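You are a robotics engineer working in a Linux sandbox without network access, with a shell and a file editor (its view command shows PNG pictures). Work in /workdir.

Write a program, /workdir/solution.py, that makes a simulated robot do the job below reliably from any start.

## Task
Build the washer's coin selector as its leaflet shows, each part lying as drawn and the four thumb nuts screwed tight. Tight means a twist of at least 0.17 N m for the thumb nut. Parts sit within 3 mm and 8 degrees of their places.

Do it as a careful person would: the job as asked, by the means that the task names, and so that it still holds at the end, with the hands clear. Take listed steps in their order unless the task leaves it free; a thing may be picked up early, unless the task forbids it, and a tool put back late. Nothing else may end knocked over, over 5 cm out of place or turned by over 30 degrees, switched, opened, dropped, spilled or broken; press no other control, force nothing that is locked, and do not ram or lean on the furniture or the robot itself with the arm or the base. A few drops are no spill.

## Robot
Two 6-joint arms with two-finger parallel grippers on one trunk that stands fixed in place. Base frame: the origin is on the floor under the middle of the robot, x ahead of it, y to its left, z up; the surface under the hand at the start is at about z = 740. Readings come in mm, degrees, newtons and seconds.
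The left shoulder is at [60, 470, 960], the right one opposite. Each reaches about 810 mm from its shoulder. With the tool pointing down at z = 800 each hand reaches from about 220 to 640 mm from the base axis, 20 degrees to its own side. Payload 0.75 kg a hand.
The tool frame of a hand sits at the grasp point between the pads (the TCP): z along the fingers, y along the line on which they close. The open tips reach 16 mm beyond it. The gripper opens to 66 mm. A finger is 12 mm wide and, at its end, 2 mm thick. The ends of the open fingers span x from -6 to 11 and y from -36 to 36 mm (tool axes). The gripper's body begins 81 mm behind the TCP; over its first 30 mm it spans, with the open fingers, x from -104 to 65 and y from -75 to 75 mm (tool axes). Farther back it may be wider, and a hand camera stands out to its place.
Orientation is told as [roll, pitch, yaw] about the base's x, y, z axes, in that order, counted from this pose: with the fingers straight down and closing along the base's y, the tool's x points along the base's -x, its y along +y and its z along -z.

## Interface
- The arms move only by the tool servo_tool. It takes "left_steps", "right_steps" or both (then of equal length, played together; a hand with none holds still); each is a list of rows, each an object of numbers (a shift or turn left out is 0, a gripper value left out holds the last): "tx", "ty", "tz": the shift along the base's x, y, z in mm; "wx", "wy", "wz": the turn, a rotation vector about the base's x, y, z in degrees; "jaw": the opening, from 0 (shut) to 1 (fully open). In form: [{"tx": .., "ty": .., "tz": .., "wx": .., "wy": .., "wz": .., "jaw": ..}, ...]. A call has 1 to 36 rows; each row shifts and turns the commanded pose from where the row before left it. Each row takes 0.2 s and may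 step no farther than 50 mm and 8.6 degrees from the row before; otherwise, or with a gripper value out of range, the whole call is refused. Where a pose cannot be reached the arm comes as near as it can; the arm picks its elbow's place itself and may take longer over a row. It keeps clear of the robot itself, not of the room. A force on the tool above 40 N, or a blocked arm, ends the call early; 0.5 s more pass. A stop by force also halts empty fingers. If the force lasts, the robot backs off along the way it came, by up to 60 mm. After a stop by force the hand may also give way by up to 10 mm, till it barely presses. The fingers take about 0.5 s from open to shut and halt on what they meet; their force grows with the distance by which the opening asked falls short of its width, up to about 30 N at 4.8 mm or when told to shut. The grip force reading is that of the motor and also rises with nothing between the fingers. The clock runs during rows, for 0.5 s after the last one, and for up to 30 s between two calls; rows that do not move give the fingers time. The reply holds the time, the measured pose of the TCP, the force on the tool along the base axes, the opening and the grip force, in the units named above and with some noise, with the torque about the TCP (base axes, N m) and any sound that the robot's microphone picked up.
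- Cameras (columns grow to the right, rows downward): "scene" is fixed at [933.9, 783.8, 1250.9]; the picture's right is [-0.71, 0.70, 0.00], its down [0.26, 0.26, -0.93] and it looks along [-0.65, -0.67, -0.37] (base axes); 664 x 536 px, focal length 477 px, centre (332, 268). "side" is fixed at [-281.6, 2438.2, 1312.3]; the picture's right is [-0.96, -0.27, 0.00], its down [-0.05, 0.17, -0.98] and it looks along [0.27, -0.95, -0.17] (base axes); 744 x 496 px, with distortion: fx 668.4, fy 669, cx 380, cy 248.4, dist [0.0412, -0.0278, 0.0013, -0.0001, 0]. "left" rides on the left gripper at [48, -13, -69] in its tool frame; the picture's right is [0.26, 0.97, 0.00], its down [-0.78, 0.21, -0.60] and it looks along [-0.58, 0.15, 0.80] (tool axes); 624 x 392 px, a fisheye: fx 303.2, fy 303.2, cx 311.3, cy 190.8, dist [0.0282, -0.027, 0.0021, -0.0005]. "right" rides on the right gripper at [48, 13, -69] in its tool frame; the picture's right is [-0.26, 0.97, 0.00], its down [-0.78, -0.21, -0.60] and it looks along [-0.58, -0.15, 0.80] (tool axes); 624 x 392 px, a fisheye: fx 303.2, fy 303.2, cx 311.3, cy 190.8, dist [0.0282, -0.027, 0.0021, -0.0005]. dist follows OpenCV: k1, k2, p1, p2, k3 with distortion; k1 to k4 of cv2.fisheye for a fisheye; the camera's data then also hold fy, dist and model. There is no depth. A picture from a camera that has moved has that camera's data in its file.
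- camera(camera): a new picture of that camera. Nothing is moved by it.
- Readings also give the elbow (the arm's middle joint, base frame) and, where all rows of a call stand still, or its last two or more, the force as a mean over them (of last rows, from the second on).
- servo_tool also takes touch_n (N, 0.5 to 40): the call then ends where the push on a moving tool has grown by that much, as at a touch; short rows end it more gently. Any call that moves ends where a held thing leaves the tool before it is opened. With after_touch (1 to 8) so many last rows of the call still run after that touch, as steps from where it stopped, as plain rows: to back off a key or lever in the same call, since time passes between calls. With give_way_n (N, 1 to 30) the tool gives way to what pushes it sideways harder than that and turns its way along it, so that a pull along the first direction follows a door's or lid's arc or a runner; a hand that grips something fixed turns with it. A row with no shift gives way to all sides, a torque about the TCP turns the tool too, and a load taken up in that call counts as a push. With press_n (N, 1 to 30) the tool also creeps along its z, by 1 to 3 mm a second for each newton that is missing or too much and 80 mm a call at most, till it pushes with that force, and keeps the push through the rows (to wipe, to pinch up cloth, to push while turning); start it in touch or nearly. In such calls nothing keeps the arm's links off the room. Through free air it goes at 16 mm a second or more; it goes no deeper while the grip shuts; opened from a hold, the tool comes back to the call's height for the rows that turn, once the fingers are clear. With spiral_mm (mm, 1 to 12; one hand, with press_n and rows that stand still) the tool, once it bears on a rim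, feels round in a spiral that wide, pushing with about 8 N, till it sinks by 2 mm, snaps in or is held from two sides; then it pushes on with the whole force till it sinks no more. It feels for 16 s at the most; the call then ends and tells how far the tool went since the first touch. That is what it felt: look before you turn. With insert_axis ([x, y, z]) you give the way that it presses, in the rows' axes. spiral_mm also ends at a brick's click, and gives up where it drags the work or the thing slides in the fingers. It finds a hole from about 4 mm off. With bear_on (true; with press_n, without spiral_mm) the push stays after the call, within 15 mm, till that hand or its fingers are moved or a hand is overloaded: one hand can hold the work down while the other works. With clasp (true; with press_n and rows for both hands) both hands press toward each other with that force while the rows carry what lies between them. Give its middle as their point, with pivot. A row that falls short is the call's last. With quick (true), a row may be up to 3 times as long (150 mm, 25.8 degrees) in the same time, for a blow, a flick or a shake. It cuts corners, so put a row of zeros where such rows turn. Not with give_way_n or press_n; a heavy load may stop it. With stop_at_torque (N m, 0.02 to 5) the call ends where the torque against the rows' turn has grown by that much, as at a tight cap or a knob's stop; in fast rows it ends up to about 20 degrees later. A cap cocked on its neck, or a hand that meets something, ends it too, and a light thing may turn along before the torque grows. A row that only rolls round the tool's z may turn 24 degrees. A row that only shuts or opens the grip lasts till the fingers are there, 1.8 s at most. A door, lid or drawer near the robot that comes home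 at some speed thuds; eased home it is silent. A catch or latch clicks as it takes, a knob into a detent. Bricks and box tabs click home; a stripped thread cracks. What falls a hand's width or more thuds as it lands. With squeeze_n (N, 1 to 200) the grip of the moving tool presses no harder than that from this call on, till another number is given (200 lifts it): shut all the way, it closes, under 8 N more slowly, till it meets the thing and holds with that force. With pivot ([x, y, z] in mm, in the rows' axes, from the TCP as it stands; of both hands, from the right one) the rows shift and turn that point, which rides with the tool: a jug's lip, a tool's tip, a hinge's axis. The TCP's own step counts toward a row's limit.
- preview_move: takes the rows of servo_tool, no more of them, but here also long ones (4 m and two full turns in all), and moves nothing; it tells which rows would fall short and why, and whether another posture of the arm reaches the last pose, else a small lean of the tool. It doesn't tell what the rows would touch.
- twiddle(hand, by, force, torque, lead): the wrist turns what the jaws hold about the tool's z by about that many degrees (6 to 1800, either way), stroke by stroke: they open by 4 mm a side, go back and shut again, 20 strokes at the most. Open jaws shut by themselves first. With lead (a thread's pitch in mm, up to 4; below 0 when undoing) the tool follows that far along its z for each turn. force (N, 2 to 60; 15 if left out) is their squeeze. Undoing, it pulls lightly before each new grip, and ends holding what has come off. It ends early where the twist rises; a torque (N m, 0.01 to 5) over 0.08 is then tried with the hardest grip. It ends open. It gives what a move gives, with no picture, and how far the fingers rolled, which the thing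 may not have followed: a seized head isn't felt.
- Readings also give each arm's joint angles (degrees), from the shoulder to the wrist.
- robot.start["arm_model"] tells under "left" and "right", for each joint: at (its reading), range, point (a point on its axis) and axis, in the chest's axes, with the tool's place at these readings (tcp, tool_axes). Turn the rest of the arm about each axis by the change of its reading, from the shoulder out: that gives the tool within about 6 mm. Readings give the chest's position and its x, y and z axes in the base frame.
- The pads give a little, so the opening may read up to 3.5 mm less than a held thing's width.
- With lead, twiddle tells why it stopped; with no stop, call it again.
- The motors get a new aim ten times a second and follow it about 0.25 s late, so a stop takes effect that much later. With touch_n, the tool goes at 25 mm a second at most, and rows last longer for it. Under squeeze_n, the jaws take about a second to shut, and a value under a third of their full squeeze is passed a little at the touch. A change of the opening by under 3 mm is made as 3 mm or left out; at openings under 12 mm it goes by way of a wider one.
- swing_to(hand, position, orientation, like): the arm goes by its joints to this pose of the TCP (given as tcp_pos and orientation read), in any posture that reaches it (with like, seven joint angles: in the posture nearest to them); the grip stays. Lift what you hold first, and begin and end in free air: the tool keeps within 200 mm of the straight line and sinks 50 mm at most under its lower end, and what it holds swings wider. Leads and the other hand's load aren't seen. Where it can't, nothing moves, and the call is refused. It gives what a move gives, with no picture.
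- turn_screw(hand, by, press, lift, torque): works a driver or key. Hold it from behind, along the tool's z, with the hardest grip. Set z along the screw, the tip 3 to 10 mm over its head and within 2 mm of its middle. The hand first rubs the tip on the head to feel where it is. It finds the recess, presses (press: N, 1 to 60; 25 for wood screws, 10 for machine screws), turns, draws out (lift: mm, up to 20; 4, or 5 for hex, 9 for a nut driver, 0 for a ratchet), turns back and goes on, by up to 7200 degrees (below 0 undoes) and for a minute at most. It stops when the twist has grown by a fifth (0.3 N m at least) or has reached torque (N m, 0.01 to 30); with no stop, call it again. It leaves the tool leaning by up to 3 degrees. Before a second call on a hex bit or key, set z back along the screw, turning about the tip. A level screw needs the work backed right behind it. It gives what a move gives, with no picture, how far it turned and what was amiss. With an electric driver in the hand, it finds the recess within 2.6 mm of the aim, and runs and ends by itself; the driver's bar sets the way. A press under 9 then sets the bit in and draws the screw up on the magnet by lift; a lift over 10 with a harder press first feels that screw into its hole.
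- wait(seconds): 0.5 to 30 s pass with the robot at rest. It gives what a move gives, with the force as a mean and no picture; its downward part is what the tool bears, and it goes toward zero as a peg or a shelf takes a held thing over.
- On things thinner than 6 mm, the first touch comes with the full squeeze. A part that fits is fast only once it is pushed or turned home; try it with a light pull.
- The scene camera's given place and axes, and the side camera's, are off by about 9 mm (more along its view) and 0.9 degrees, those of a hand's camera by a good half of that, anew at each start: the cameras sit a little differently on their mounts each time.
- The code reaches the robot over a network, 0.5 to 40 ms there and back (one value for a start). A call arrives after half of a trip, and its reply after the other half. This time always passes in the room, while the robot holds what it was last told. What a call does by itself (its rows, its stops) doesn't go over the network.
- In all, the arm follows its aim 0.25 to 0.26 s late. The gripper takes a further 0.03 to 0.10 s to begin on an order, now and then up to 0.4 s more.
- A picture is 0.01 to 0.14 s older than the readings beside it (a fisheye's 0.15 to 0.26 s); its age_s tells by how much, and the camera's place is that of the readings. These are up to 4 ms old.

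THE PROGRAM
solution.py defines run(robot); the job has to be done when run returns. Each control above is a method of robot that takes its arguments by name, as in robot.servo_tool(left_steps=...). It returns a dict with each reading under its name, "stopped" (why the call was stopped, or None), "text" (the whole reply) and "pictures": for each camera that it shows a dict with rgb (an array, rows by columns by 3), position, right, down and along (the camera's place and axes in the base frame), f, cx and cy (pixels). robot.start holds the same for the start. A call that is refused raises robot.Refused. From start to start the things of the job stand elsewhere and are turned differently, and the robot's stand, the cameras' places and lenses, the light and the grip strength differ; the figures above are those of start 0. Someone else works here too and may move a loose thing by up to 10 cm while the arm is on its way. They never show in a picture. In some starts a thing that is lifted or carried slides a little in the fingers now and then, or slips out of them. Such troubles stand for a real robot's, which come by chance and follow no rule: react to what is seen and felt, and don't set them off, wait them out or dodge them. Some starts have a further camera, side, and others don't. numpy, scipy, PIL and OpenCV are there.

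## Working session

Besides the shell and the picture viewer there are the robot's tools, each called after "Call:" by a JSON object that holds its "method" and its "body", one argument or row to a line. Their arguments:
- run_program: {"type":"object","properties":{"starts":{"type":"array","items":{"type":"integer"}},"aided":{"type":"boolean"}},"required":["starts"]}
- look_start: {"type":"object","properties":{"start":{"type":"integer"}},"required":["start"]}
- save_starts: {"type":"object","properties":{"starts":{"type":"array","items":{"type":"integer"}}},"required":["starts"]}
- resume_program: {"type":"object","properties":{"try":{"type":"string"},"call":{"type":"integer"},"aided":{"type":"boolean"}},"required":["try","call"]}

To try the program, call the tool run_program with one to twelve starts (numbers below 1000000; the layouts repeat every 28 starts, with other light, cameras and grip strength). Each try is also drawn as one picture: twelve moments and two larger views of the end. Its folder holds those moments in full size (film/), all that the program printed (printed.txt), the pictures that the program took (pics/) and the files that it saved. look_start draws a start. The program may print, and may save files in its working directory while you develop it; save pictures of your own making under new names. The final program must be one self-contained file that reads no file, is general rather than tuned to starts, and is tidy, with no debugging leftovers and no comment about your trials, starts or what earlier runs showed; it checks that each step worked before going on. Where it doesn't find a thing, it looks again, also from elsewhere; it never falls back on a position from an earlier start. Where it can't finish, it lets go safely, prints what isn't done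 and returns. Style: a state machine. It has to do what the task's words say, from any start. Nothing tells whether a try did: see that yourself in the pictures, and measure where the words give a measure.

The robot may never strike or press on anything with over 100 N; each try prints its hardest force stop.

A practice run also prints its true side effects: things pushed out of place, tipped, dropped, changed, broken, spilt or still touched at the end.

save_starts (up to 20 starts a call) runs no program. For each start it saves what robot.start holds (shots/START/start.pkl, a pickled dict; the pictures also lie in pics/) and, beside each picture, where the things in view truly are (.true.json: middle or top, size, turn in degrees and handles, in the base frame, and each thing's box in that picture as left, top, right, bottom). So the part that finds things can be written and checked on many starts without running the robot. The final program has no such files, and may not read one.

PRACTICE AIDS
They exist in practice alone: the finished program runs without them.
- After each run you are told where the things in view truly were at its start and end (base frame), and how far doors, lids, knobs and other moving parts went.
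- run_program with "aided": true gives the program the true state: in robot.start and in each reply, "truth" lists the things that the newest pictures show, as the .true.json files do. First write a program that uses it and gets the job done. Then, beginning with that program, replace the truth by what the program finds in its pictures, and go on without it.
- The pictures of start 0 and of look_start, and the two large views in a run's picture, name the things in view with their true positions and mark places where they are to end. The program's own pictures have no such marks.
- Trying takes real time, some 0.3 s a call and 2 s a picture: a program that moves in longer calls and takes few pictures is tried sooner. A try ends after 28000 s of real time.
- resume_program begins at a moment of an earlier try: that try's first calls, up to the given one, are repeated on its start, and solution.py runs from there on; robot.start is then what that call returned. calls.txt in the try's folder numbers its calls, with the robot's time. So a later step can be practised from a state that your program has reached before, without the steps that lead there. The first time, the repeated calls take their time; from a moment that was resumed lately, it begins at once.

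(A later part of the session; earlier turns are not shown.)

```bash
cd /workdir; cat src/c_vision.py src/d_arm.py
```

```text
# ------------------------------------------------------------------------------------------------ pictures

class Picture:
    """A picture of a hand camera. `camera` is its pose; `blockers` lists (shape, pose, margin) that may hide things."""

    BINS = 8

    def __init__(self, data, camera, blockers=()):
        self.rgb = data["rgb"]
        self.camera, self.blockers = camera, list(blockers)
        self.focal = np.array([data["f"], data.get("fy", data["f"])])
        self.centre = np.array([data["cx"], data["cy"]])
        self.dist = np.asarray(data["dist"], float)[:4]
        self.size = np.array(self.rgb.shape[1::-1])
        self.smooth = cv2.GaussianBlur(self.rgb.astype(np.float32), (0, 0), 0.7)
        steps = np.linalg.norm(self.smooth[2::3, ::3] - self.smooth[:-2:3, ::3], axis=2) / 2
        self.faint = max(2.0, 2.5 * float(np.percentile(steps[steps > 0], 35)))
        self._responses = None

    @property
    def eye(self):
        return self.camera[:3, 3]

    def _stretch(self, theta):
        t, k = theta * theta, self.dist
        return 1 + t * (k[0] + t * (k[1] + t * (k[2] + t * k[3])))

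    def project(self, points):
        c = (points - self.eye) @ self.camera[:3, :3]
        r = np.maximum(np.hypot(c[..., 0], c[..., 1]), 1e-9)
        theta = np.minimum(np.arctan2(r, c[..., 2]), 1.5)
        return self.centre + self.focal * c[..., :2] * (theta * self._stretch(theta) / r)[..., None]

    def rays(self, pixels):
        xy = (np.asarray(pixels, float) - self.centre) / self.focal
        r = np.maximum(np.linalg.norm(xy, axis=-1, keepdims=True), 1e-9)
        theta = r
        for _ in range(6):
            theta = r / self._stretch(theta)
        return np.concatenate([xy * np.sin(theta) / r, np.cos(theta)], -1) @ self.camera[:3, :3].T

    def onto(self, pixels, z):
        """Where the pixels' rays meet the level plane at height z."""
        way = self.rays(pixels)
        return self.eye + way * (z - self.eye[2]) / np.minimum(way[..., 2:], -0.02)

    def inside(self, pixels, border=4):
        lit = np.linalg.norm(pixels - self.centre, axis=-1) < 0.52 * self.size[0] - border
        return lit & (pixels >= border).all(-1) & (pixels < self.size - 1 - border).all(-1)

    def shows(self, points, pixels=None):
        seen = self.inside(self.project(points) if pixels is None else pixels)
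        for shape, T, margin in self.blockers:
            if seen.any():
                back = inverse(T)
                seen[seen] = ~shape.hides(carry(back, self.eye), carry(back, points[seen]), margin)
        return seen

    def colours(self, pixels):
        grid = np.asarray(pixels, np.float32).reshape(-1, np.shape(pixels)[-2], 2)
        found = cv2.remap(self.smooth, grid, None, cv2.INTER_LINEAR, borderMode=cv2.BORDER_REPLICATE)
        return found.reshape(np.shape(pixels)[:-1] + (3,))

    def responses(self):
        """For each of BINS directions, how clearly an edge runs across that direction within a pixel or so."""
        if self._responses is None:
            image = cv2.GaussianBlur(self.smooth, (0, 0), 0.7)
            gx, gy = (cv2.Sobel(image, cv2.CV_32F, dx, 1 - dx, scale=0.125) for dx in (1, 0))
            xx, yy, xy = (gx * gx).sum(2), (gy * gy).sum(2), (gx * gy).sum(2)
            power = np.sqrt((xx - yy) ** 2 + 4 * xy ** 2) + 1e-6
            strength = power / (power + self.faint ** 2)
            crest = strength * np.sqrt(power / cv2.dilate(power, np.ones((5, 5))))
            maps = []
            for k in range(self.BINS):
                double = 2 * np.pi * k / self.BINS
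                along = np.maximum(((xx - yy) * np.cos(double) + 2 * xy * np.sin(double)) / power, 0)
                maps.append(cv2.dilate((crest * along * along).astype(np.float32), np.ones((3, 3))))
            self._responses = np.array(maps)
        return self._responses

    def trace(self, shape, T):
        """The visible edge samples of a shape: points, pixels, normals (outward on silhouettes), silhouette flags."""
        points, outward, visible = shape.outline(carry(inverse(T), self.eye))
        points = carry(T, points[visible])
        pixels = self.project(points)
        seen = self.shows(points, pixels)
        points, pixels, outward = points[seen], pixels[seen], outward[visible][seen] @ T[:3, :3].T
        along = self.project(points + 0.2 * shape.edges[visible, 3:6][seen] @ T[:3, :3].T) - pixels
        normals = unit(along[:, ::-1] * [-1, 1])
        flip = ((self.project(points + 0.2 * outward) - pixels) * normals).sum(1) < 0
        normals[flip] *= -1
        return points, pixels, normals, outward.any(1)

    def nearest_edges(self, pixels, normals, span):
        """Along each normal, the offset of the likeliest edge within span pixels, and how clear it is (0 to 1)."""
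        s = np.arange(-span - 1, span + 1.01, 0.5)
        grid = pixels[:, None] + s[None, :, None] * normals[:, None]
        side = normals[:, None, ::-1] * [-1.2, 1.2]
        before, middle, after = (self.colours(grid + k * side) for k in (-1, 0, 1))
        profile = (before + middle + after) / 3
        slope = np.linalg.norm(profile[:, 2:] - profile[:, :-2], axis=2)
        lengthwise = np.linalg.norm(after - before, axis=2)[:, 2:-2] / 2.4
        peak, s = slope[:, 1:-1], s[2:-2]
        clear = peak ** 2 / (peak ** 2 + self.faint ** 2 + 4 * lengthwise ** 2)
        clear *= (peak >= slope[:, :-2]) & (peak > slope[:, 2:])
        worth = clear * np.sqrt(peak / (peak.max(1, keepdims=True) + 1e-6)) * np.exp(-2 * (s / span) ** 2)
        i, j = np.arange(len(pixels)), worth.argmax(1)
        a, b, c = slope[i, j], slope[i, j + 1], slope[i, j + 2]
        return s[j] + np.clip(0.25 * (a - c) / np.minimum(a - 2 * b + c, -1e-6), -0.3, 0.3), clear[i, j]

    def best_shift(self, shape, T, span):
        """Slides the shape's edges over the picture by up to span pixels. Returns the best score and pose."""
        _, pixels, normals, _ = self.trace(shape, T)
        if len(pixels) < 12:
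            return 0.0, T
        every = max(1, len(pixels) // 90)
        bins = np.round(np.arctan2(normals[:, 1], normals[:, 0]) * self.BINS / np.pi).astype(int) % self.BINS
        steps = np.arange(-span, span + 1, 1 if span <= 8 else 2)
        u, v = (np.clip(pixels[::every, k, None].round().astype(int) + steps, 0, self.size[k] - 1) for k in (0, 1))
        scores = self.responses()[bins[::every, None, None], v[:, :, None], u[:, None, :]].mean(0)
        row, column = np.unravel_index(scores.argmax(), scores.shape)
        middle = pixels.mean(0)
        old, new = self.rays([middle, middle + [steps[column], steps[row]]])
        return float(scores[row, column]), shifted(T, (new - old) * np.linalg.norm(T[:3, 3] - self.eye))


class Fit:
    """A fitted pose with the share of its edges that the pictures confirm, their count, and its covariance."""

    def __init__(self, T, score=0.0, count=0, covariance=np.eye(6) * 1e4):
        self.T, self.score, self.count, self.covariance = T, score, count, covariance


def fit_pose(shape, pictures, T, weights, spans=(6, 4, 3, 2), expected=None):
    """Draws the shape's edges onto those of the pictures, held by a prior of the given weights about `expected`."""
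    expected = T if expected is None else expected
    prior = weights.T @ weights
    result = Fit(T)
    for span in spans:
        seen = []
        for picture in pictures:
            points, pixels, normals, silhouette = picture.trace(shape, T)
            if len(points) >= 6:
                offsets, clear = picture.nearest_edges(pixels, normals, span)
                slopes = np.stack([((picture.project(points + 0.05 * e) - pixels) * normals).sum(1) / 0.05
                                   for e in np.eye(3)], 1)
                J = np.c_[np.radians(np.cross(points - T[:3, 3], slopes)), slopes]
                seen.append((J, offsets, clear, np.where(silhouette, 1.0, 0.5)))
        if not seen:
            return Fit(T)
        J, offsets, clear, worth = (np.concatenate(column) for column in zip(*seen))
        noise = 0.4 * np.sqrt(max(1.0, len(J) / 40))
        off_prior, step = step_between(expected, T), np.zeros(6)
        for scale in (span / 2, span / 3, span / 4):
            w = worth * clear / (1 + ((offsets - J @ step) / max(scale, 0.6)) ** 2) / noise ** 2
            information = J.T @ (J * w[:, None]) + prior
            step = np.linalg.solve(information, J.T @ (w * offsets) - prior @ off_prior)
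        T = nudged(T, step)
        agree = clear * np.exp(-0.5 * ((offsets - J @ step) / 0.9) ** 2)
        result = Fit(T, float(agree @ worth / worth.sum()), len(J), np.linalg.inv(information))
    return result




# ------------------------------------------------------------------------------------------------ the arms

UPPER_ARM, FOREARM, HAND = 305.94, 300.0, 199.7
HAND_TO_TOOL = np.array([[0, 0, 1], [0, 1, 0], [-1, 0, 0]], float)


def hinge(axis, radians):
    c, s = np.cos(radians), np.sin(radians)
    i, j = (axis + 1) % 3, (axis + 2) % 3
    R = np.zeros(np.shape(radians) + (3, 3))
    R[..., axis, axis], R[..., i, i], R[..., j, j], R[..., j, i], R[..., i, j] = 1, c, c, s, -s
    return R


def forward(shoulder, joints):
    """The tool's pose and the step that it makes per degree of each joint.

    The joints are: the arm's heading, the upper arm's dip below level, the elbow's bend, and the wrist's roll,
    pitch and second roll."""
    R, point, axes, points = np.eye(3), np.array(shoulder, float), [], []
    for axis, turn, length in zip((2, 1, 1, 0, 1, 0), np.radians(joints), (0, UPPER_ARM, FOREARM, 0, HAND, 0)):
        axes.append(R[:, axis])
        points.append(point)
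        R = R @ hinge(axis, turn)
        point = point + length * R[:, 0]
    axes = np.array(axes)
    return pose(R @ HAND_TO_TOOL, point), np.c_[axes, np.radians(np.cross(axes, point - np.array(points)))].T


def backward(shoulder, T):
    """The joints for one pose or a stack of poses. Out of reach, the elbow's bend is zero."""
    wrist = T[..., :3, 3] - HAND * T[..., :3, 2] - shoulder
    x, y, z = np.moveaxis(wrist, -1, 0)
    bend = np.arccos(np.clip((x * x + y * y + z * z - UPPER_ARM ** 2 - FOREARM ** 2) / (2 * UPPER_ARM * FOREARM), -1, 1))
    dip = -np.arctan2(z, np.hypot(x, y)) - np.arctan2(FOREARM * np.sin(bend), UPPER_ARM + FOREARM * np.cos(bend))
    swing = np.arctan2(y, x)
    N = hinge(1, -dip - bend) @ hinge(2, -swing) @ T[..., :3, :3] @ HAND_TO_TOOL.T
    return np.degrees(np.stack([swing, dip, bend, np.arctan2(N[..., 1, 0], -N[..., 2, 0]),
                                np.arccos(np.clip(N[..., 0, 0], -1, 1)), np.arctan2(N[..., 0, 1], N[..., 0, 2])], -1))


def reading_pose(reply, side):
    turn = Rotation.from_euler("xyz", reply[side + "_orientation"], degrees=True).as_matrix()
    return pose(turn @ TOOL_DOWN, reply[side + "_tcp_pos"])


def camera_pose(data):
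    return pose(Rotation.from_matrix(np.array([data["right"], data["down"], data["along"]]).T).as_matrix(), data["position"])


class Arm:
    """One arm with its gripper and camera. Poses are those of the true fingers, as far as they are calibrated.

    Each joint sticks until its command leads it by its `slack`; `wound` tells, from -1 to 1, where in that dead
    band the command lies, and each move is aimed so as to take the slack up."""

    SAG = np.array([0.0, -1.3, -0.3, 0.0, 0.0, 0.0])
    ROW_MM, ROW_DEGREES, ROWS = 45.0, 8.0, 36

    def __init__(self, robot, side):
        self.robot, self.side = robot, side
        self.sign = 1 if side == "left" else -1
        self.shoulder = np.array([60.0, 470.0 * self.sign, 960.0])
        self.offsets, self.flange = np.zeros(6), np.eye(4)
        self.given_mount = inverse(reading_pose(robot.start, side)) @ camera_pose(robot.start["pictures"][side])
        self.mount = self.given_mount
        self.slack, self.wound = np.array([0.15, 1.1, 0.5, 0.2, 0.2, 0.2]), np.zeros(6)
        self.held = None
        self.take_in(robot.start)

    def take_in(self, reply):
        self.reply = reply
        self.joints = backward(self.shoulder, reading_pose(reply, self.side))
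        self.opening = float(reply[self.side + "_grip_width"])

    def pose_at(self, joints):
        return forward(self.shoulder, joints + self.offsets)[0] @ self.flange

    def joints_for(self, T):
        return backward(self.shoulder, T @ inverse(self.flange)) - self.offsets

    @property
    def tool(self):
        return self.pose_at(self.joints)

    def look(self, blockers=()):
        data = self.robot.camera(camera=self.side)["pictures"][self.side]
        self.joints = backward(self.shoulder, camera_pose(data) @ inverse(self.given_mount))
        return self.picture(data, self.joints, self.opening, blockers)

    def picture(self, data, joints, opening, blockers=()):
        tool = self.pose_at(joints)
        picture = Picture(data, tool @ self.mount, [(fingers(round(opening)), tool, 1.0), *blockers])
        picture.arm, picture.data, picture.joints, picture.opening, picture.tool = self, data, joints, opening, tool
        return picture

    def rows_for(self, aims):
        """The rows that take the command through these joint values."""
        rows, last = [], forward(self.shoulder, self.joints + self.SAG + self.wound * self.slack)[0]
        for aim in aims:
            T = forward(self.shoulder, aim)[0]
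            step = step_between(last, T)
            count = int(max(np.linalg.norm(step[:3]) / 8.5, np.linalg.norm(step[3:]) / 49)) + 1
            rows += [dict(zip(("wx", "wy", "wz", "tx", "ty", "tz"), (step / count).tolist())) for _ in range(count)]
            last = T
        return rows

    def aims_for(self, path):
        """The commands that bring the joints along this path, and the way each joint is wound at its end."""
        aims, last, wound = [], self.joints, self.wound
        for joints in path:
            moves = np.abs(joints - last) > 0.03
            wound, last = np.where(moves, np.sign(joints - last), wound), np.where(moves, joints, last)
            aims.append(last + self.SAG + wound * self.slack)
        return aims, wound

    def servo(self, rows, **options):
        """Plays rows, in as many calls as they need. Returns why they were stopped, or None."""
        for first in range(0, len(rows), self.ROWS):
            self.take_in(self.robot.servo_tool(**{self.side + "_steps": rows[first:first + self.ROWS]}, **options))
            if self.reply["stopped"]:
                return self.reply["stopped"]
        return None

    def follow(self, path, opening=None, rest=1, **options):
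        """Moves through free air along a path of joint readings."""
        aims, wound = self.aims_for(path)
        rows = self.rows_for(aims) + [{} for _ in range(rest)]
        if opening is not None:
            rows[0]["jaw"] = opening / FULL_OPENING
        before, was_wound = self.joints, self.wound
        stopped = self.servo(rows, **options)
        lead = (aims[-1] - self.SAG - self.joints) / self.slack
        moved = (np.abs(self.joints - before) > 0.15) | (np.abs(np.array(path) - before).max(0) > 2)
        self.wound = np.zeros(6) if stopped else np.where(moved, np.sign(wound), np.clip(lead, -1, 1))
        turned_back = moved & (wound * was_wound < -0.9) & (len(path) < 8) & (np.abs(self.joints - before) < 6)
        if not stopped:
            self.slack *= np.where(turned_back, 1 + 0.1 * np.clip(lead * wound - 1, -1, 1), 1)
        note("follow", self.side, len(rows), "want", path[-1] - before, "miss", self.joints - path[-1], "mm", step_between(self.pose_at(path[-1]), self.tool)[3:], stopped or "")  #D
        return stopped

    def line(self, T, step_mm=15.0, start=None):
        """The joint path of a straight move to T."""
        start = self.tool if start is None else start
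        step = step_between(start, T)
        count = int(max(np.linalg.norm(step[:3]) / self.ROW_DEGREES, np.linalg.norm(step[3:]) / step_mm)) + 1
        return [self.joints_for(nudged(start, step * (k + 1) / count)) for k in range(count)]

    def travel(self, T, floor, opening=None, step_mm=12.0):
        """Rises until the TCP is at the height `floor`, goes over by the joints, and comes straight down on T."""
        start = self.tool
        ends = [shifted(end, EZ * max(0.0, floor - end[2, 3])) for end in (start, T)]
        a, b = (self.joints_for(end) for end in ends)
        span = np.abs(b - a)
        count = int(max(span[:3].max() / 4.2, span[3:].max() / 7.5, np.linalg.norm(ends[1][:3, 3] - ends[0][:3, 3]) / 40)) + 1
        path = self.line(ends[0], 20.0) if ends[0][2, 3] > start[2, 3] + 1 else []
        for k in range(count):
            between = self.pose_at(a + (b - a) * (k + 1) / count)
            path.append(self.joints_for(shifted(between, EZ * max(0.0, floor - between[2, 3]))))
        if ends[1][2, 3] > T[2, 3] + 1:
            path += self.line(T, step_mm, ends[1])
        return self.follow(path, opening)

    def settle(self, T, tolerance, tries=4):
        """Corrects the pose until the fingertips are within the tolerance of where they should be."""
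        for _ in range(tries):
            if self.miss(T) < tolerance:
                break
            self.follow(self.line(T, 8.0))
        return self.miss(T) < tolerance

    def miss(self, T):
        """How far the fingertips are from their place, with an error in height counting half."""
        step = lever(14 * self.tool[:3, 2]) @ step_between(self.tool, T)
        return float(np.linalg.norm(step * [0.2, 0.2, 0.3, 1, 1, 0.5]))

    def set_opening(self, opening, **options):
        return self.servo([{"jaw": float(np.clip(opening / FULL_OPENING, 0, 1))}], **options)
```

```bash
cd /workdir; cat src/e_calibration.py src/f_world.py
```

```text
# ------------------------------------------------------------------------------------------------ calibration

def find_mount(arm, pictures):
    """Finds where the camera sits against the open fingers, from the mean of pictures with various backgrounds."""
    opening = pictures[0].opening
    mean = Picture({**pictures[0].data, "rgb": np.mean([p.rgb for p in pictures], axis=0)}, arm.given_mount)
    shape = finger_edges(opening)
    points, pixels, normals, _ = mean.trace(shape, np.eye(4))
    cores = mean.project(np.array([3, opening / 2 + 3, -5]) * np.c_[np.ones(len(points)), np.sign(points[:, 1]), np.ones(len(points))])
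    outward = 4 * normals * np.sign(((pixels - cores) * normals).sum(1, keepdims=True))
    steps = np.arange(-19.5, 20, 1.5)
    offsets = np.stack(np.meshgrid(steps[3:-3], steps[3:-3], steps), -1).reshape(-1, 3)
    tried = mean.project(points[None, ::2] + offsets[:, None])
    outer, inner = (np.log(mean.colours(tried + k * outward[::2]).max(-1) + 25) for k in (1, -1))
    best = offsets[np.clip(outer - inner, -0.7, 0.7).mean(1).argmax()]
    fit = fit_pose(shape, [mean], pose(t=best), stiffness(0.35, 6), (8, 6, 4, 3, 2), np.eye(4))
    note("mount", arm.side, step_between(np.eye(4), fit.T), fit.score)  #D
    if fit.score > 0.7:
        arm.mount = inverse(fit.T) @ arm.given_mount
    return fit.score > 0.7


class TopView:
    """A picture redrawn as seen from straight above, true to scale at height z. Rows run along x, columns along y."""

    def __init__(self, picture, z, mm, reach):
        centre = picture.onto(picture.centre + [0, -70], z)
        steps = np.arange(-reach, reach + mm / 2, mm)
        self.points = np.stack(np.meshgrid(centre[0] + steps, centre[1] + steps, [z], indexing="ij"), -1)[:, :, 0]
        pixels = picture.project(self.points)
        self.rgb = picture.colours(pixels)
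        self.seen = picture.inside(pixels) & ~np.take(finger_mask(picture), np.ravel_multi_index(
            np.moveaxis(pixels.round().astype(int), -1, 0)[::-1], picture.rgb.shape[:2], mode="clip"))
        self.mm = mm


def finger_mask(picture):
    """True at the pixels that the fingers cover, with a margin."""
    mask = np.zeros(picture.rgb.shape[:2], np.uint8)
    for solid in fingers(round(picture.opening)).solids:
        a, b = solid.corners[:, None, None], solid.corners[None, :, None]
        points = (a + (b - a) * np.linspace(0, 0.5, 4)[:, None]).reshape(-1, 3)
        hull = cv2.convexHull(picture.project(carry(picture.tool, points)).round().astype(np.int32))
        cv2.fillConvexPoly(mask, hull, 1)
    return cv2.dilate(mask, np.ones((9, 9))) > 0


def greenness(rgb):
    return (rgb[..., 1] - rgb[..., 0]) / (rgb[..., 1] + rgb[..., 0] + 20)


def guess_plate(picture):
    """The pose of the grey, plate-sized patch in the green mat, with a score from 0 to 1."""
    view = TopView(picture, PLATE_TOP, 4.0, 320)
    green = np.clip((greenness(view.rgb) - 0.02) / 0.06, 0, 1) * view.seen
    grey = np.clip(3.5 - 10 * np.ptp(view.rgb, axis=2) / (view.rgb.max(2) + 20), 0, 1) * (1 - green) * view.seen
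    best = (0.0, np.eye(4))
    grid = np.stack(np.meshgrid(*[np.arange(-35, 36) * view.mm] * 2, [0], indexing="ij"), -1)[:, :, 0]
    for turn in range(-110, -69, 5):
        outside = (np.abs(grid @ spin(turn * EZ))[..., :2] - [97, 67]).max(-1)
        inner, outer = (((outside > low) & (outside < low + 18)).astype(np.float32) for low in (-20, 2))
        shares = [cv2.filter2D(layer.astype(np.float32), -1, ring / ring.sum(), borderType=cv2.BORDER_CONSTANT)
                  for layer, ring in ((grey - green, inner), (green, outer))]
        score = np.minimum(*shares) + 0.5 * (shares[0] + shares[1])
        if score.max() / 2 > best[0]:
            best = (score.max() / 2, pose(spin(turn * EZ), view.points[np.unravel_index(score.argmax(), score.shape)]))
    return best


def search_plate(picture, guess, spread, tries):
    """Fits the plate from a rough guess, then from poses scattered round the best so far by `spread` mm."""
    random = np.random.default_rng(0)
    best = Fit(guess)
    for attempt in range(tries):
        scatter = random.normal(size=6) * spread * [0.3, 0.3, 0.3, 0.5, 0.5, 0.8] * (attempt > 0)
        start = picture.best_shift(PLATE, nudged(best.T if attempt % 2 else guess, scatter), int(2 * spread))[1]
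        fit = fit_pose(PLATE, [picture], start, stiffness(3, 10), (12, 8, 6, 4, 3, 2))
        best = fit if fit.score > best.score else best
        if best.score > 0.5 and attempt >= 2:
            break
    return best


class Calibration:
    """Learns the plate's pose, and how the true joints and fingers of both arms differ from their readings, from
    sightings of the plate."""

    ARM_SPREAD = [2.0] * 6 + [0.3] * 3 + [1.2] * 3
    NOISE = np.diag([0.08] * 3 + [0.25] * 3) ** 2

    def __init__(self, arms):
        self.arms, self.sightings, self.plate = arms, [], None
        self.state = np.zeros(6 + 12 * len(arms))
        self.prior = 1 / np.array([0.05, 0.05, 20, 100, 100, 1.0] + self.ARM_SPREAD * len(arms)) ** 2

    def count(self, arm):
        return sum(sighting[0] is arm for sighting in self.sightings)

    def add(self, picture, fit):
        if self.plate is None:
            self.plate = self.first_plate = pose(spin(heading(fit.T[:, 0]) * EZ), [*fit.T[:2, 3], PLATE_TOP])
        self.sightings.append((picture.arm, picture.joints, inverse(picture.tool) @ fit.T,
                               np.linalg.inv(fit.covariance + self.NOISE)))
        for _ in range(4 if self.count(picture.arm) < 4 else 1):
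            self.improve()

    def improve(self):
        information, gradient = np.diag(self.prior), self.prior * self.state
        for arm, joints, plate_in_tool, weight in self.sightings:
            flange, slopes = forward(arm.shoulder, joints + arm.offsets)
            seen = flange @ arm.flange @ plate_in_tool
            error = step_between(self.plate, seen)
            J, first = np.zeros((6, len(self.state))), 6 + 12 * self.arms.index(arm)
            J[:, :6] = -np.eye(6)
            J[:, first:first + 12] = lever(seen[:3, 3] - flange[:3, 3]) @ np.c_[slopes, np.kron(np.eye(2), flange[:3, :3])]
            if self.count(arm) > 4:
                weight = weight / (1 + error @ weight @ error / 30)
            information = information + J.T @ weight @ J
            gradient = gradient + J.T @ weight @ error
        self.state -= np.linalg.solve(information, gradient)
        self.plate = nudged(self.first_plate, self.state[:6])
        for arm, values in zip(self.arms, self.state[6:].reshape(-1, 12)):
            arm.offsets, arm.flange = values[:6], nudged(np.eye(4), values[6:])


# ------------------------------------------------------------------------------------------------ what is where

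class Thing:
    """A part at the pose T. `seat` is its pose on the plate once it has been fitted there."""

    def __init__(self, kind, T, score=0.0):
        self.kind, self.T, self.score, self.seat = kind, T, score, None


@lru_cache(maxsize=None)
def cloud_of(shape_or_solid):
    """Points all over a shape, for finding how near the gripper comes to it."""
    solids = getattr(shape_or_solid, "solids", [shape_or_solid])
    rims = [solid.edges[:, :3] for solid in solids]
    return np.vstack(rims + [(rim[::2] + solid.middle) / 2 + (rim[::2] - solid.middle) * EZ / 2 for rim, solid in zip(rims, solids)])


def sheet_cloud(width, depth, z):
    return np.stack(np.meshgrid(np.linspace(-width / 2, width / 2, 25), np.linspace(-depth / 2, depth / 2, 18), [z]), -1).reshape(-1, 3)


PLATE_CLOUD = np.vstack([cloud_of(solid) for solid in PLATE_SOLIDS])
COVER_SHEET = sheet_cloud(194, 134, -7.0)


def body_cloud(kind):
    return np.r_[cloud_of(kind.shape), COVER_SHEET] if kind is COVER else cloud_of(kind.shape)


class World:
    def __init__(self, calibration):
        self.calibration, self.things, self.fixtures = calibration, [], []

    @property
    def plate(self):
        return self.calibration.plate

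    def pose_of(self, thing):
        return thing.T if thing.seat is None else self.plate @ thing.seat

    def on_plate(self, points):
        return carry(inverse(self.plate), points)[..., :2]

    def mat_depth(self, points):
        """How far inside the mat's border the points lie."""
        uv = self.on_plate(points)
        return np.minimum(uv - MAT_SIDES[0], MAT_SIDES[1] - uv).min(-1)

    def floor(self, points, margin=0.0):
        over_plate = (np.abs(self.on_plate(points)) < np.array([97, 67]) + margin).all(-1)
        return np.where(over_plate, PLATE_TOP, np.where(self.mat_depth(points) > -margin, MAT, TABLE))

    def cloud(self, near, reach, without=None):
        """Points on everything that stands within reach of a place."""
        parts = [carry(self.plate, PLATE_CLOUD), *self.fixtures]
        parts += [carry(self.pose_of(thing), body_cloud(thing.kind)) for thing in self.things if thing is not without]
        points = np.vstack(parts)
        return points[np.linalg.norm(points[:, :2] - near[:2], axis=1) < reach]

    def blockers(self, plate=None, without=None):
        """The parts that may hide the plate, as Picture takes them."""
        plate = self.plate if plate is None else plate
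        return [(thing.kind.shape, plate @ thing.seat, 0.6) for thing in self.things
                if thing.seat is not None and thing is not without]
```

```bash
cd /workdir; cat src/g_plans.py exp1.py harness.py build.py
```

```text
# ------------------------------------------------------------------------------------------------ choosing a hold

PAD = np.array([3.3, 0.0, 13.0])
HOVER = 40.0
NO_WAY = 1e3
GRIPPER_BODY = Solid([(x, y, z) for x in (-104, 65) for y in (-75, 75) for z in (-81, -150)])


def strain(arm, tools):
    """For a stack of tool poses: a cost that grows with their lean and as the arm nears its limits."""
    cost = (np.degrees(np.arccos(np.clip(-tools[..., 2, 2], -1, 1))) / 22) ** 2
    for rise in (0.0, HOVER):
        raised = tools.copy()
        raised[..., 2, 3] += rise
        _, dip, bend, roll, pitch, spin_ = np.moveaxis(arm.joints_for(raised), -1, 0)
        for margin, comfortable in ((-10.0 - dip, 6), (bend - 12, 18), (pitch - 17, 12), (120 - pitch, 8),
                                    (110 - np.abs(roll), 40), (168 - np.abs(spin_), 15)):
            cost = cost + np.where(margin < 0, NO_WAY, 1.5 * np.clip(1 - margin / comfortable, 0, 1) ** 2)
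    return cost


def room(world, tool, opening, cloud):
    """How near the gripper comes to the cloud, the floor or the leaflet behind the mat; its body counts as wider."""
    hand = fingers(round(opening))
    local = carry(inverse(tool), cloud)
    corners, body = carry(tool, hand.corners), carry(tool, GRIPPER_BODY.corners)
    behind = world.on_plate(body)[:, 1] - 165 - 0.5 * (body[:, 2] - TABLE)
    gaps = [(corners[:, 2] - world.floor(corners, 3)).min(), (body[:, 2] - world.floor(body, 40)).min() - 8, -behind.max()]
    if len(local):
        gaps += [hand.distance(local).min(), GRIPPER_BODY.distance(local).min() - 3]
    return float(min(gaps))


def crowding(gap):
    return NO_WAY if gap < 0.5 else 6 * max(0.0, 1 - gap / 4) ** 2


class Hold:
    """A grip with the tool's pose in the part's frame."""

    def __init__(self, grip, tool, cost):
        self.grip, self.tool, self.cost = grip, tool, cost


def holds_of(kind, T):
    """The ways to hold a part that lies at T: each level grip, from both sides, with several leans and depths."""
    holds, up = [], T[2, :3]
    for rank, grip in enumerate(kind.grips):
        if abs(grip.across @ up) > 0.6:
            continue
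        down = unit(grip.across * (grip.across @ up) - up)
        for across in (grip.across, -grip.across):
            for lean in range(-50, 51, 5):
                z = spin(across * lean) @ down
                R = np.c_[np.cross(across, z), across, z]
                for lift, cost in ((0.0, 0.0), (2.0, 0.4), (4.0, 1.5)):
                    holds.append(Hold(grip, pose(R, grip.middle - lift * down - R @ PAD), cost + 0.3 * rank))
    return holds


def spins_of(kind, T):
    """T, and for a round part that stands on an end the poses that look the same."""
    if kind.is_round and abs(T[2, 2]) > 0.7:
        return [T @ pose(spin(EZ * turn)) for turn in range(0, 360, 15)]
    return [T]


def rolled(tools, pivots, degrees):
    """Tool poses with their closing line tipped by `degrees` about the pivots."""
    axes = unit(np.cross(tools[..., :3, 1], EZ))
    R = Rotation.from_rotvec(axes.reshape(-1, 3) * degrees, degrees=True).as_matrix().reshape(axes.shape + (3,))
    result = tools.copy()
    result[..., :3, :3] = R @ tools[..., :3, :3]
    result[..., :3, 3] = np.einsum("...ij,...j->...i", R, tools[..., :3, 3] - pivots) + pivots
    return result


class Stance:
    """One end of a move: the part's pose, the tool's, and the opening with which the fingers come or go."""

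    def __init__(self, part, tool, roll, opening, cost):
        self.part, self.tool, self.roll, self.opening, self.cost = part, tool, roll, opening, cost


class Site:
    """The costs of all holds at one end of a move, over the part's possible poses and some tipping of the tool."""

    def __init__(self, world, arm, thing, holds, poses, rolls, roll_cost, gaps):
        self.world, self.holds, self.poses, self.rolls, self.gaps = world, holds, poses, rolls, gaps
        self.cloud = world.cloud(poses[0][:3, 3], 190, thing)
        tools = np.array(poses)[None] @ np.array([hold.tool for hold in holds])[:, None]
        pads = tools[..., :3, 3] + tools[..., :3, :3] @ PAD
        self.tools = np.stack([rolled(tools, pads, roll) for roll in rolls], 2)
        self.costs = np.full(self.tools.shape[:3], NO_WAY)
        upright = self.tools[..., 2, 2] < -0.62
        self.costs[upright] = strain(arm, self.tools[upright])
        self.costs += roll_cost * np.abs(rolls)
        self.least = self.costs.min((1, 2))

    def best(self, index, ceiling):
        """The cheapest stance for a hold once the room round the gripper is counted, if it costs under ceiling."""
        found = None
        for flat in np.argsort(self.costs[index], axis=None)[:10]:
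            variant, roll = np.unravel_index(flat, self.costs[index].shape)
            cost, tool, width = self.costs[index, variant, roll], self.tools[index, variant, roll], self.holds[index].grip.width
            for extra, gap in enumerate(self.gaps):
                if cost + 0.7 * extra >= ceiling:
                    break
                opening = min(width + gap, FULL_OPENING)
                total = cost + 0.7 * extra + crowding(room(self.world, tool, opening, self.cloud))
                if total < ceiling:
                    found, ceiling = Stance(self.poses[variant], tool, self.rolls[roll], opening, total), total
        return found


class Move:
    def __init__(self, arm, hold, pick, place):
        self.arm, self.hold, self.pick, self.place = arm, hold, pick, place
        self.cost = hold.cost + pick.cost + place.cost


def fits_part(kind, hold):
    """Whether the fingers can shut on the grip without meeting the rest of the part first."""
    return fingers(round(hold.grip.width + 2)).distance(carry(inverse(hold.tool), body_cloud(kind))).min() > 0.4


def plan_move(world, arm, thing, T, goals, ceiling=40.0):
    """The cheapest way for this arm to take the thing from T to one of the goal poses, or None."""
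    kind = thing.kind
    holds = holds_of(kind, T)
    if not holds:
        return None
    goals = [spun for goal in goals for twin in kind.twins for spun in spins_of(kind, goal @ twin)]
    tipping = [0] if kind.is_round else [0, -4, 4, -8, 8, -12, 12]
    source = Site(world, arm, thing, holds, spins_of(kind, T), tipping, 0.4, (18, 13, 9))
    target = Site(world, arm, thing, holds, goals, tipping, 1.5, (8, 5))
    least = source.least + target.least + [hold.cost for hold in holds]
    best = None
    for index in np.argsort(least)[:120]:
        hold = holds[index]
        if least[index] >= ceiling:
            break
        if fits_part(kind, hold):
            place = target.best(index, ceiling - hold.cost - source.least[index])
            pick = place and source.best(index, ceiling - hold.cost - place.cost)
            if pick:
                best = Move(arm, hold, pick, place)
                ceiling = best.cost
    return best
NAMES={'long coin ramp':LONG_RAMP,'short coin ramp':SHORT_RAMP,'parting wedge':PARTING_WEDGE,'brake magnet':MAGNET,'gauge roller':ROLLER,'cover spacer':SPACER,'bounce anvil':ANVIL,'thumb nut':NUT,'coin cradle':CRADLE,'return lever':LEVER,'counting switch':SWITCH,'selector cover':COVER}
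SAFE=835.
def down(x,y,z,yaw=0,lean=0): return pose(spin(EZ*yaw)@spin(-EY*lean)@TOOL_DOWN,(x,y,z))
def park(arm): arm.travel(down(300,430*arm.sign,940),900)
def sight(world,arm,picture=None,spread=0):
    picture=picture or arm.look(world.blockers())
    f=search_plate(picture,world.plate,spread,10) if spread else fit_pose(PLATE,[picture],picture.best_shift(PLATE,world.plate,6)[1],stiffness(1,3),expected=world.plate)
    note('sight',arm.side,f.score,f.count,step_between(world.plate,f.T));keep('plate',picture,[('plate',f.T)])
    if f.score>.45: world.calibration.add(picture,f)
    return f
def setup(robot):
    arms=[Arm(robot,s) for s in('left','right')];cal=Calibration(arms);world=World(cal)
    for t in robot.start.get('truth',[]):
        if t['name'] in NAMES: world.things.append(Thing(NAMES[t['name']],pose(spin(EZ*t['yaw']),t['centre'])))
    park(arms[1])
    for arm in arms:
        s=arm.sign;pics=[]
        for x,y in((280,480),(420,480),(420,280),(260,280),(260,60),(400,60)):
            arm.travel(down(x,y*s,910),900);pics.append(arm.look())
        find_mount(arm,pics);pics=[arm.picture(p.data,p.joints,p.opening) for p in pics]
        sc,T,p=max(((*guess_plate(p),p) for p in pics[-3:]),key=lambda a:a[0]);f=search_plate(p,T,8,12);note('plate',sc,f.score,f.T[:3,3]);cal.add(p,f)
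        out=unit(cal.plate[:3,3]-arm.shoulder);az=heading(out)
        for k,(yaw,lean,z) in enumerate(((0,10,850),(80,0,850),(-80,0,850),(0,30,830))):
            T=pose(spin(EZ*az)@spin(-EY*(lean+8))@spin(EZ*yaw)@TOOL_DOWN,[*(cal.plate[:2,3]-out[:2]*(75-2*lean)),z]);arm.travel(T,830);sight(world,arm,spread=4 if k<3 else 0)
        note('cal',cal.plate[:3,3],heading(cal.plate[:,0]),cal.state[6:]);park(arm)
    return world,arms
def locate(world,thing,pic,span,sd=3.):
    k=thing.kind;ray=unit(thing.T[:3,3]-pic.eye)
    c=sorted((pic.best_shift(k.shape,thing.T@pose(spin(EZ*a)),span) for a in((0,) if k.is_round else(0,-6,6))),key=lambda c:-c[0])[0][1]
    way=unit(c[:3,3]-pic.eye);c[:3,3]=pic.eye+way*(thing.T[2,3]-pic.eye[2])/way[2]
    f=fit_pose(k.shape,[pic],c,stiffness([.5,.5,8],[10,10,sd]));note('locate',k.name,f.score,f.count,step_between(thing.T,f.T));keep('locate',pic,[(k,f.T)]);return f
def centred(kind,hold,part):
    """part pose in the tool frame after the pads have squared it"""
    a=part[:3,:3]@hold.grip.across;m=carry(part,hold.grip.middle)
    if kind.is_round:
        z=part[:3,2];R=aligning(z,z*[1,0,1])
    else: R=aligning(a,EY*np.sign(a[1]))
    return pose(R@part[:3,:3],R@(part[:3,3]-m)+m*[1,0,1])
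def pick(world,arm,thing,goals):
    m=plan_move(world,arm,thing,thing.T,goals);k=thing.kind
    arm.travel(shifted(m.pick.tool,HOVER*EZ),SAFE,m.pick.opening+8 if m.pick.opening<58 else 66)
    rel=inverse(thing.T)@m.pick.tool
    f=locate(world,thing,arm.look(),30);thing.T=f.T if not k.is_round else pose(thing.T[:3,:3],f.T[:3,3])
    arm.follow(arm.line(shifted(thing.T@rel,16*EZ),8),m.pick.opening)
    f=locate(world,thing,arm.look(),6,1.);thing.T=f.T if not k.is_round else pose(thing.T[:3,:3],f.T[:3,3])
    T=thing.T@rel;arm.follow(arm.line(T,5));arm.settle(T,1.3,3)
    before=arm.tool;arm.set_opening(0);note('grip',arm.opening,m.hold.grip.width,arm.reply[arm.side+'_finger_force'],step_between(before,arm.tool))
    arm.held=centred(k,m.hold,inverse(before)@thing.T)
    arm.follow(arm.line(shifted(arm.tool,25*EZ),8));in_hand(world,arm,thing,arm.look())
    return m
def in_hand(world,arm,thing,pic):
    k=thing.kind;T=pic.tool@arm.held
    f=fit_pose(k.shape,[pic],T,stiffness([1.5,2.5,1.5],[1.2,.4,1.0],pic.tool[:3,:3]));new=inverse(pic.tool)@f.T
    note('in hand',k.name,f.score,f.count,step_between(arm.held,new),'pos',new[:3,3]);keep('hand',pic,[(k,f.T)])
    if f.score>.35: arm.held=new
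def target_for(kind,arm,goal,planned_tool):
    if kind.is_round:
        part=planned_tool@arm.held;R=aligning(part[:3,2],goal[:3,2]*np.sign(part[:3,2]@goal[:3,2]))
        return pose(R@part[:3,:3],goal[:3,3])@inverse(arm.held)
    return goal@inverse(arm.held)
def aim(world,arm,thing,m,seat):
    k=thing.kind;pic=arm.look(world.blockers());in_hand(world,arm,thing,pic)
    pic.blockers.append((k.shape,pic.tool@arm.held,1.));rel=inverse(world.plate)@m.place.part;f=sight(world,arm,pic)
    plate=world.plate
    if f.score>.45: plate=arm.pose_at(pic.joints)@inverse(pic.tool)@f.T
    return target_for(k,arm,plate@rel,m.place.tool)
def report(arm,thing,T,tag):
    e=step_between(T@arm.held,arm.tool@arm.held);note(tag,thing.kind.name,'part err',e,'F',arm.reply[arm.side+'_force'],'w',arm.opening);return e
def place(world,arm,thing,m,seat,mode):
    k=thing.kind;T=target_for(k,arm,m.place.part,m.place.tool)
    arm.travel(shifted(T,(k.catch+14)*EZ),SAFE+(15 if k.catch>20 else 0))
    T=aim(world,arm,thing,m,seat);H=shifted(T,(k.catch+4)*EZ);arm.follow(arm.line(H,5))
    T=aim(world,arm,thing,m,seat);H=shifted(T,(k.catch+2)*EZ);arm.follow(arm.line(H,5));arm.settle(H,1.0,4);report(arm,thing,T,'above')
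    if mode=='plain':
        arm.follow(arm.line(shifted(T,-1*EZ),3));e=report(arm,thing,T,'down')
    if mode=='spiral' or e[5]>2.5:
        arm.servo([{}]*3,press_n=5,spiral_mm=3,insert_axis=[0,0,-1]);e=report(arm,thing,T,'spiral')
    pic=arm.look();in_hand(world,arm,thing,pic);report(arm,thing,T,'seen')
    arm.set_opening(m.place.opening);report(arm,thing,T,'opened');arm.follow(arm.line(shifted(arm.tool,40*EZ),8))
    pic=arm.look(world.blockers());S=world.plate@seat;f=fit_pose(k.shape,[pic],S,stiffness(2,2));note('check',k.name,f.score,step_between(S,f.T));keep('check',pic,[(k,f.T)])
    thing.seat=seat
def fit_part(world,arms,kind,seat,mode):
    plans=[(plan_move(world,a,t,t.T,[world.plate@seat]),t) for a in arms for t in world.things if t.kind is kind and t.seat is None]
    plans=[p for p in plans if p[0]]
    if not plans: note('no plan',kind.name);return
    m,thing=min(plans,key=lambda p:p[0].cost);arm=m.arm;note('=====',kind.name,arm.side,m.cost,'lean',angle(m.place.tool[:3,2],-EZ))
    other=arms[1-arms.index(arm)]
    if abs(other.tool[1,3])<380: park(other)
    m=pick(world,arm,thing,[world.plate@seat]);place(world,arm,thing,m,seat,mode)
def run(robot):
    world,arms=setup(robot)
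    for i,k in enumerate(KINDS[:9]): fit_part(world,arms,k,k.seats[0],'plain')
    for a in arms: park(a)


# ================================================================ development harness
import pickle, time, traceback
np.set_printoptions(precision=2, suppress=True, linewidth=220)
_log = []; _notes = []; _t0 = time.time(); _calls = [0]
def note(*a):
    line = f"[{_calls[0]}] " + " ".join(f"{x:.2f}" if isinstance(x, (float, np.floating)) else str(x) for x in a)
    if not _notes: _notes.append(open("notes.txt", "w"))
    _notes[0].write(line + "\n"); _notes[0].flush()
def keep(tag, picture, items=()):
    _log.append(("keep", tag, _calls[0], picture.data.get("call"), picture.camera, picture.tool, picture.opening, [(getattr(k, "name", k), T) for k, T in items]))
class Spy:
    def __init__(self, robot): self._r = robot; self.start = robot.start; self.Refused = robot.Refused; self.truth = {}
    def __getattr__(self, name):
        f = getattr(self._r, name)
        def call(**k):
            r = f(**k); _calls[0] += 1
            q = {a: b for a, b in r.items() if a != "pictures"}
            for cam, p in (r.get("pictures") or {}).items():
                p["call"] = _calls[0]
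                q["pic"] = {**p, "rgb": cv2.imencode(".jpg", p["rgb"], [cv2.IMWRITE_JPEG_QUALITY, 97, cv2.IMWRITE_JPEG_SAMPLING_FACTOR, cv2.IMWRITE_JPEG_SAMPLING_FACTOR_444])[1]}
            _log.append((name, _calls[0], k, q))
            extra = [l for l in r["text"].split("\n") if not l.startswith(("left_", "right_", "time_s", "chest", "head pan")) and "joints allow" not in l]
            if name != "camera" and (extra or r["stopped"]): note("   >>", name, " | ".join(extra)[:400])
            return r
        return call
_run = run
def run(robot):
    try: _run(Spy(robot))
    except BaseException:
        note(traceback.format_exc()); print(traceback.format_exc()[-700:])
    finally:
        pickle.dump(_log, open("log.pkl", "wb")); print(f"calls {_calls[0]} real {time.time() - _t0:.0f} cpu {time.process_time():.0f}")
import glob,sys
src=''.join(open(f).read() for f in sorted(glob.glob('/workdir/src/*.py')))
if sys.argv[1:]==['final']: src=''.join(l for l in src.splitlines(True) if not l.rstrip().endswith('#D'))
else: src+=''.join('\n\n'+open(f).read() for f in sys.argv[1:])+open('/workdir/harness.py').read()
compile(src,'solution.py','exec');open('/workdir/solution.py','w').write(src);print(len(src.splitlines()),'lines')
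```

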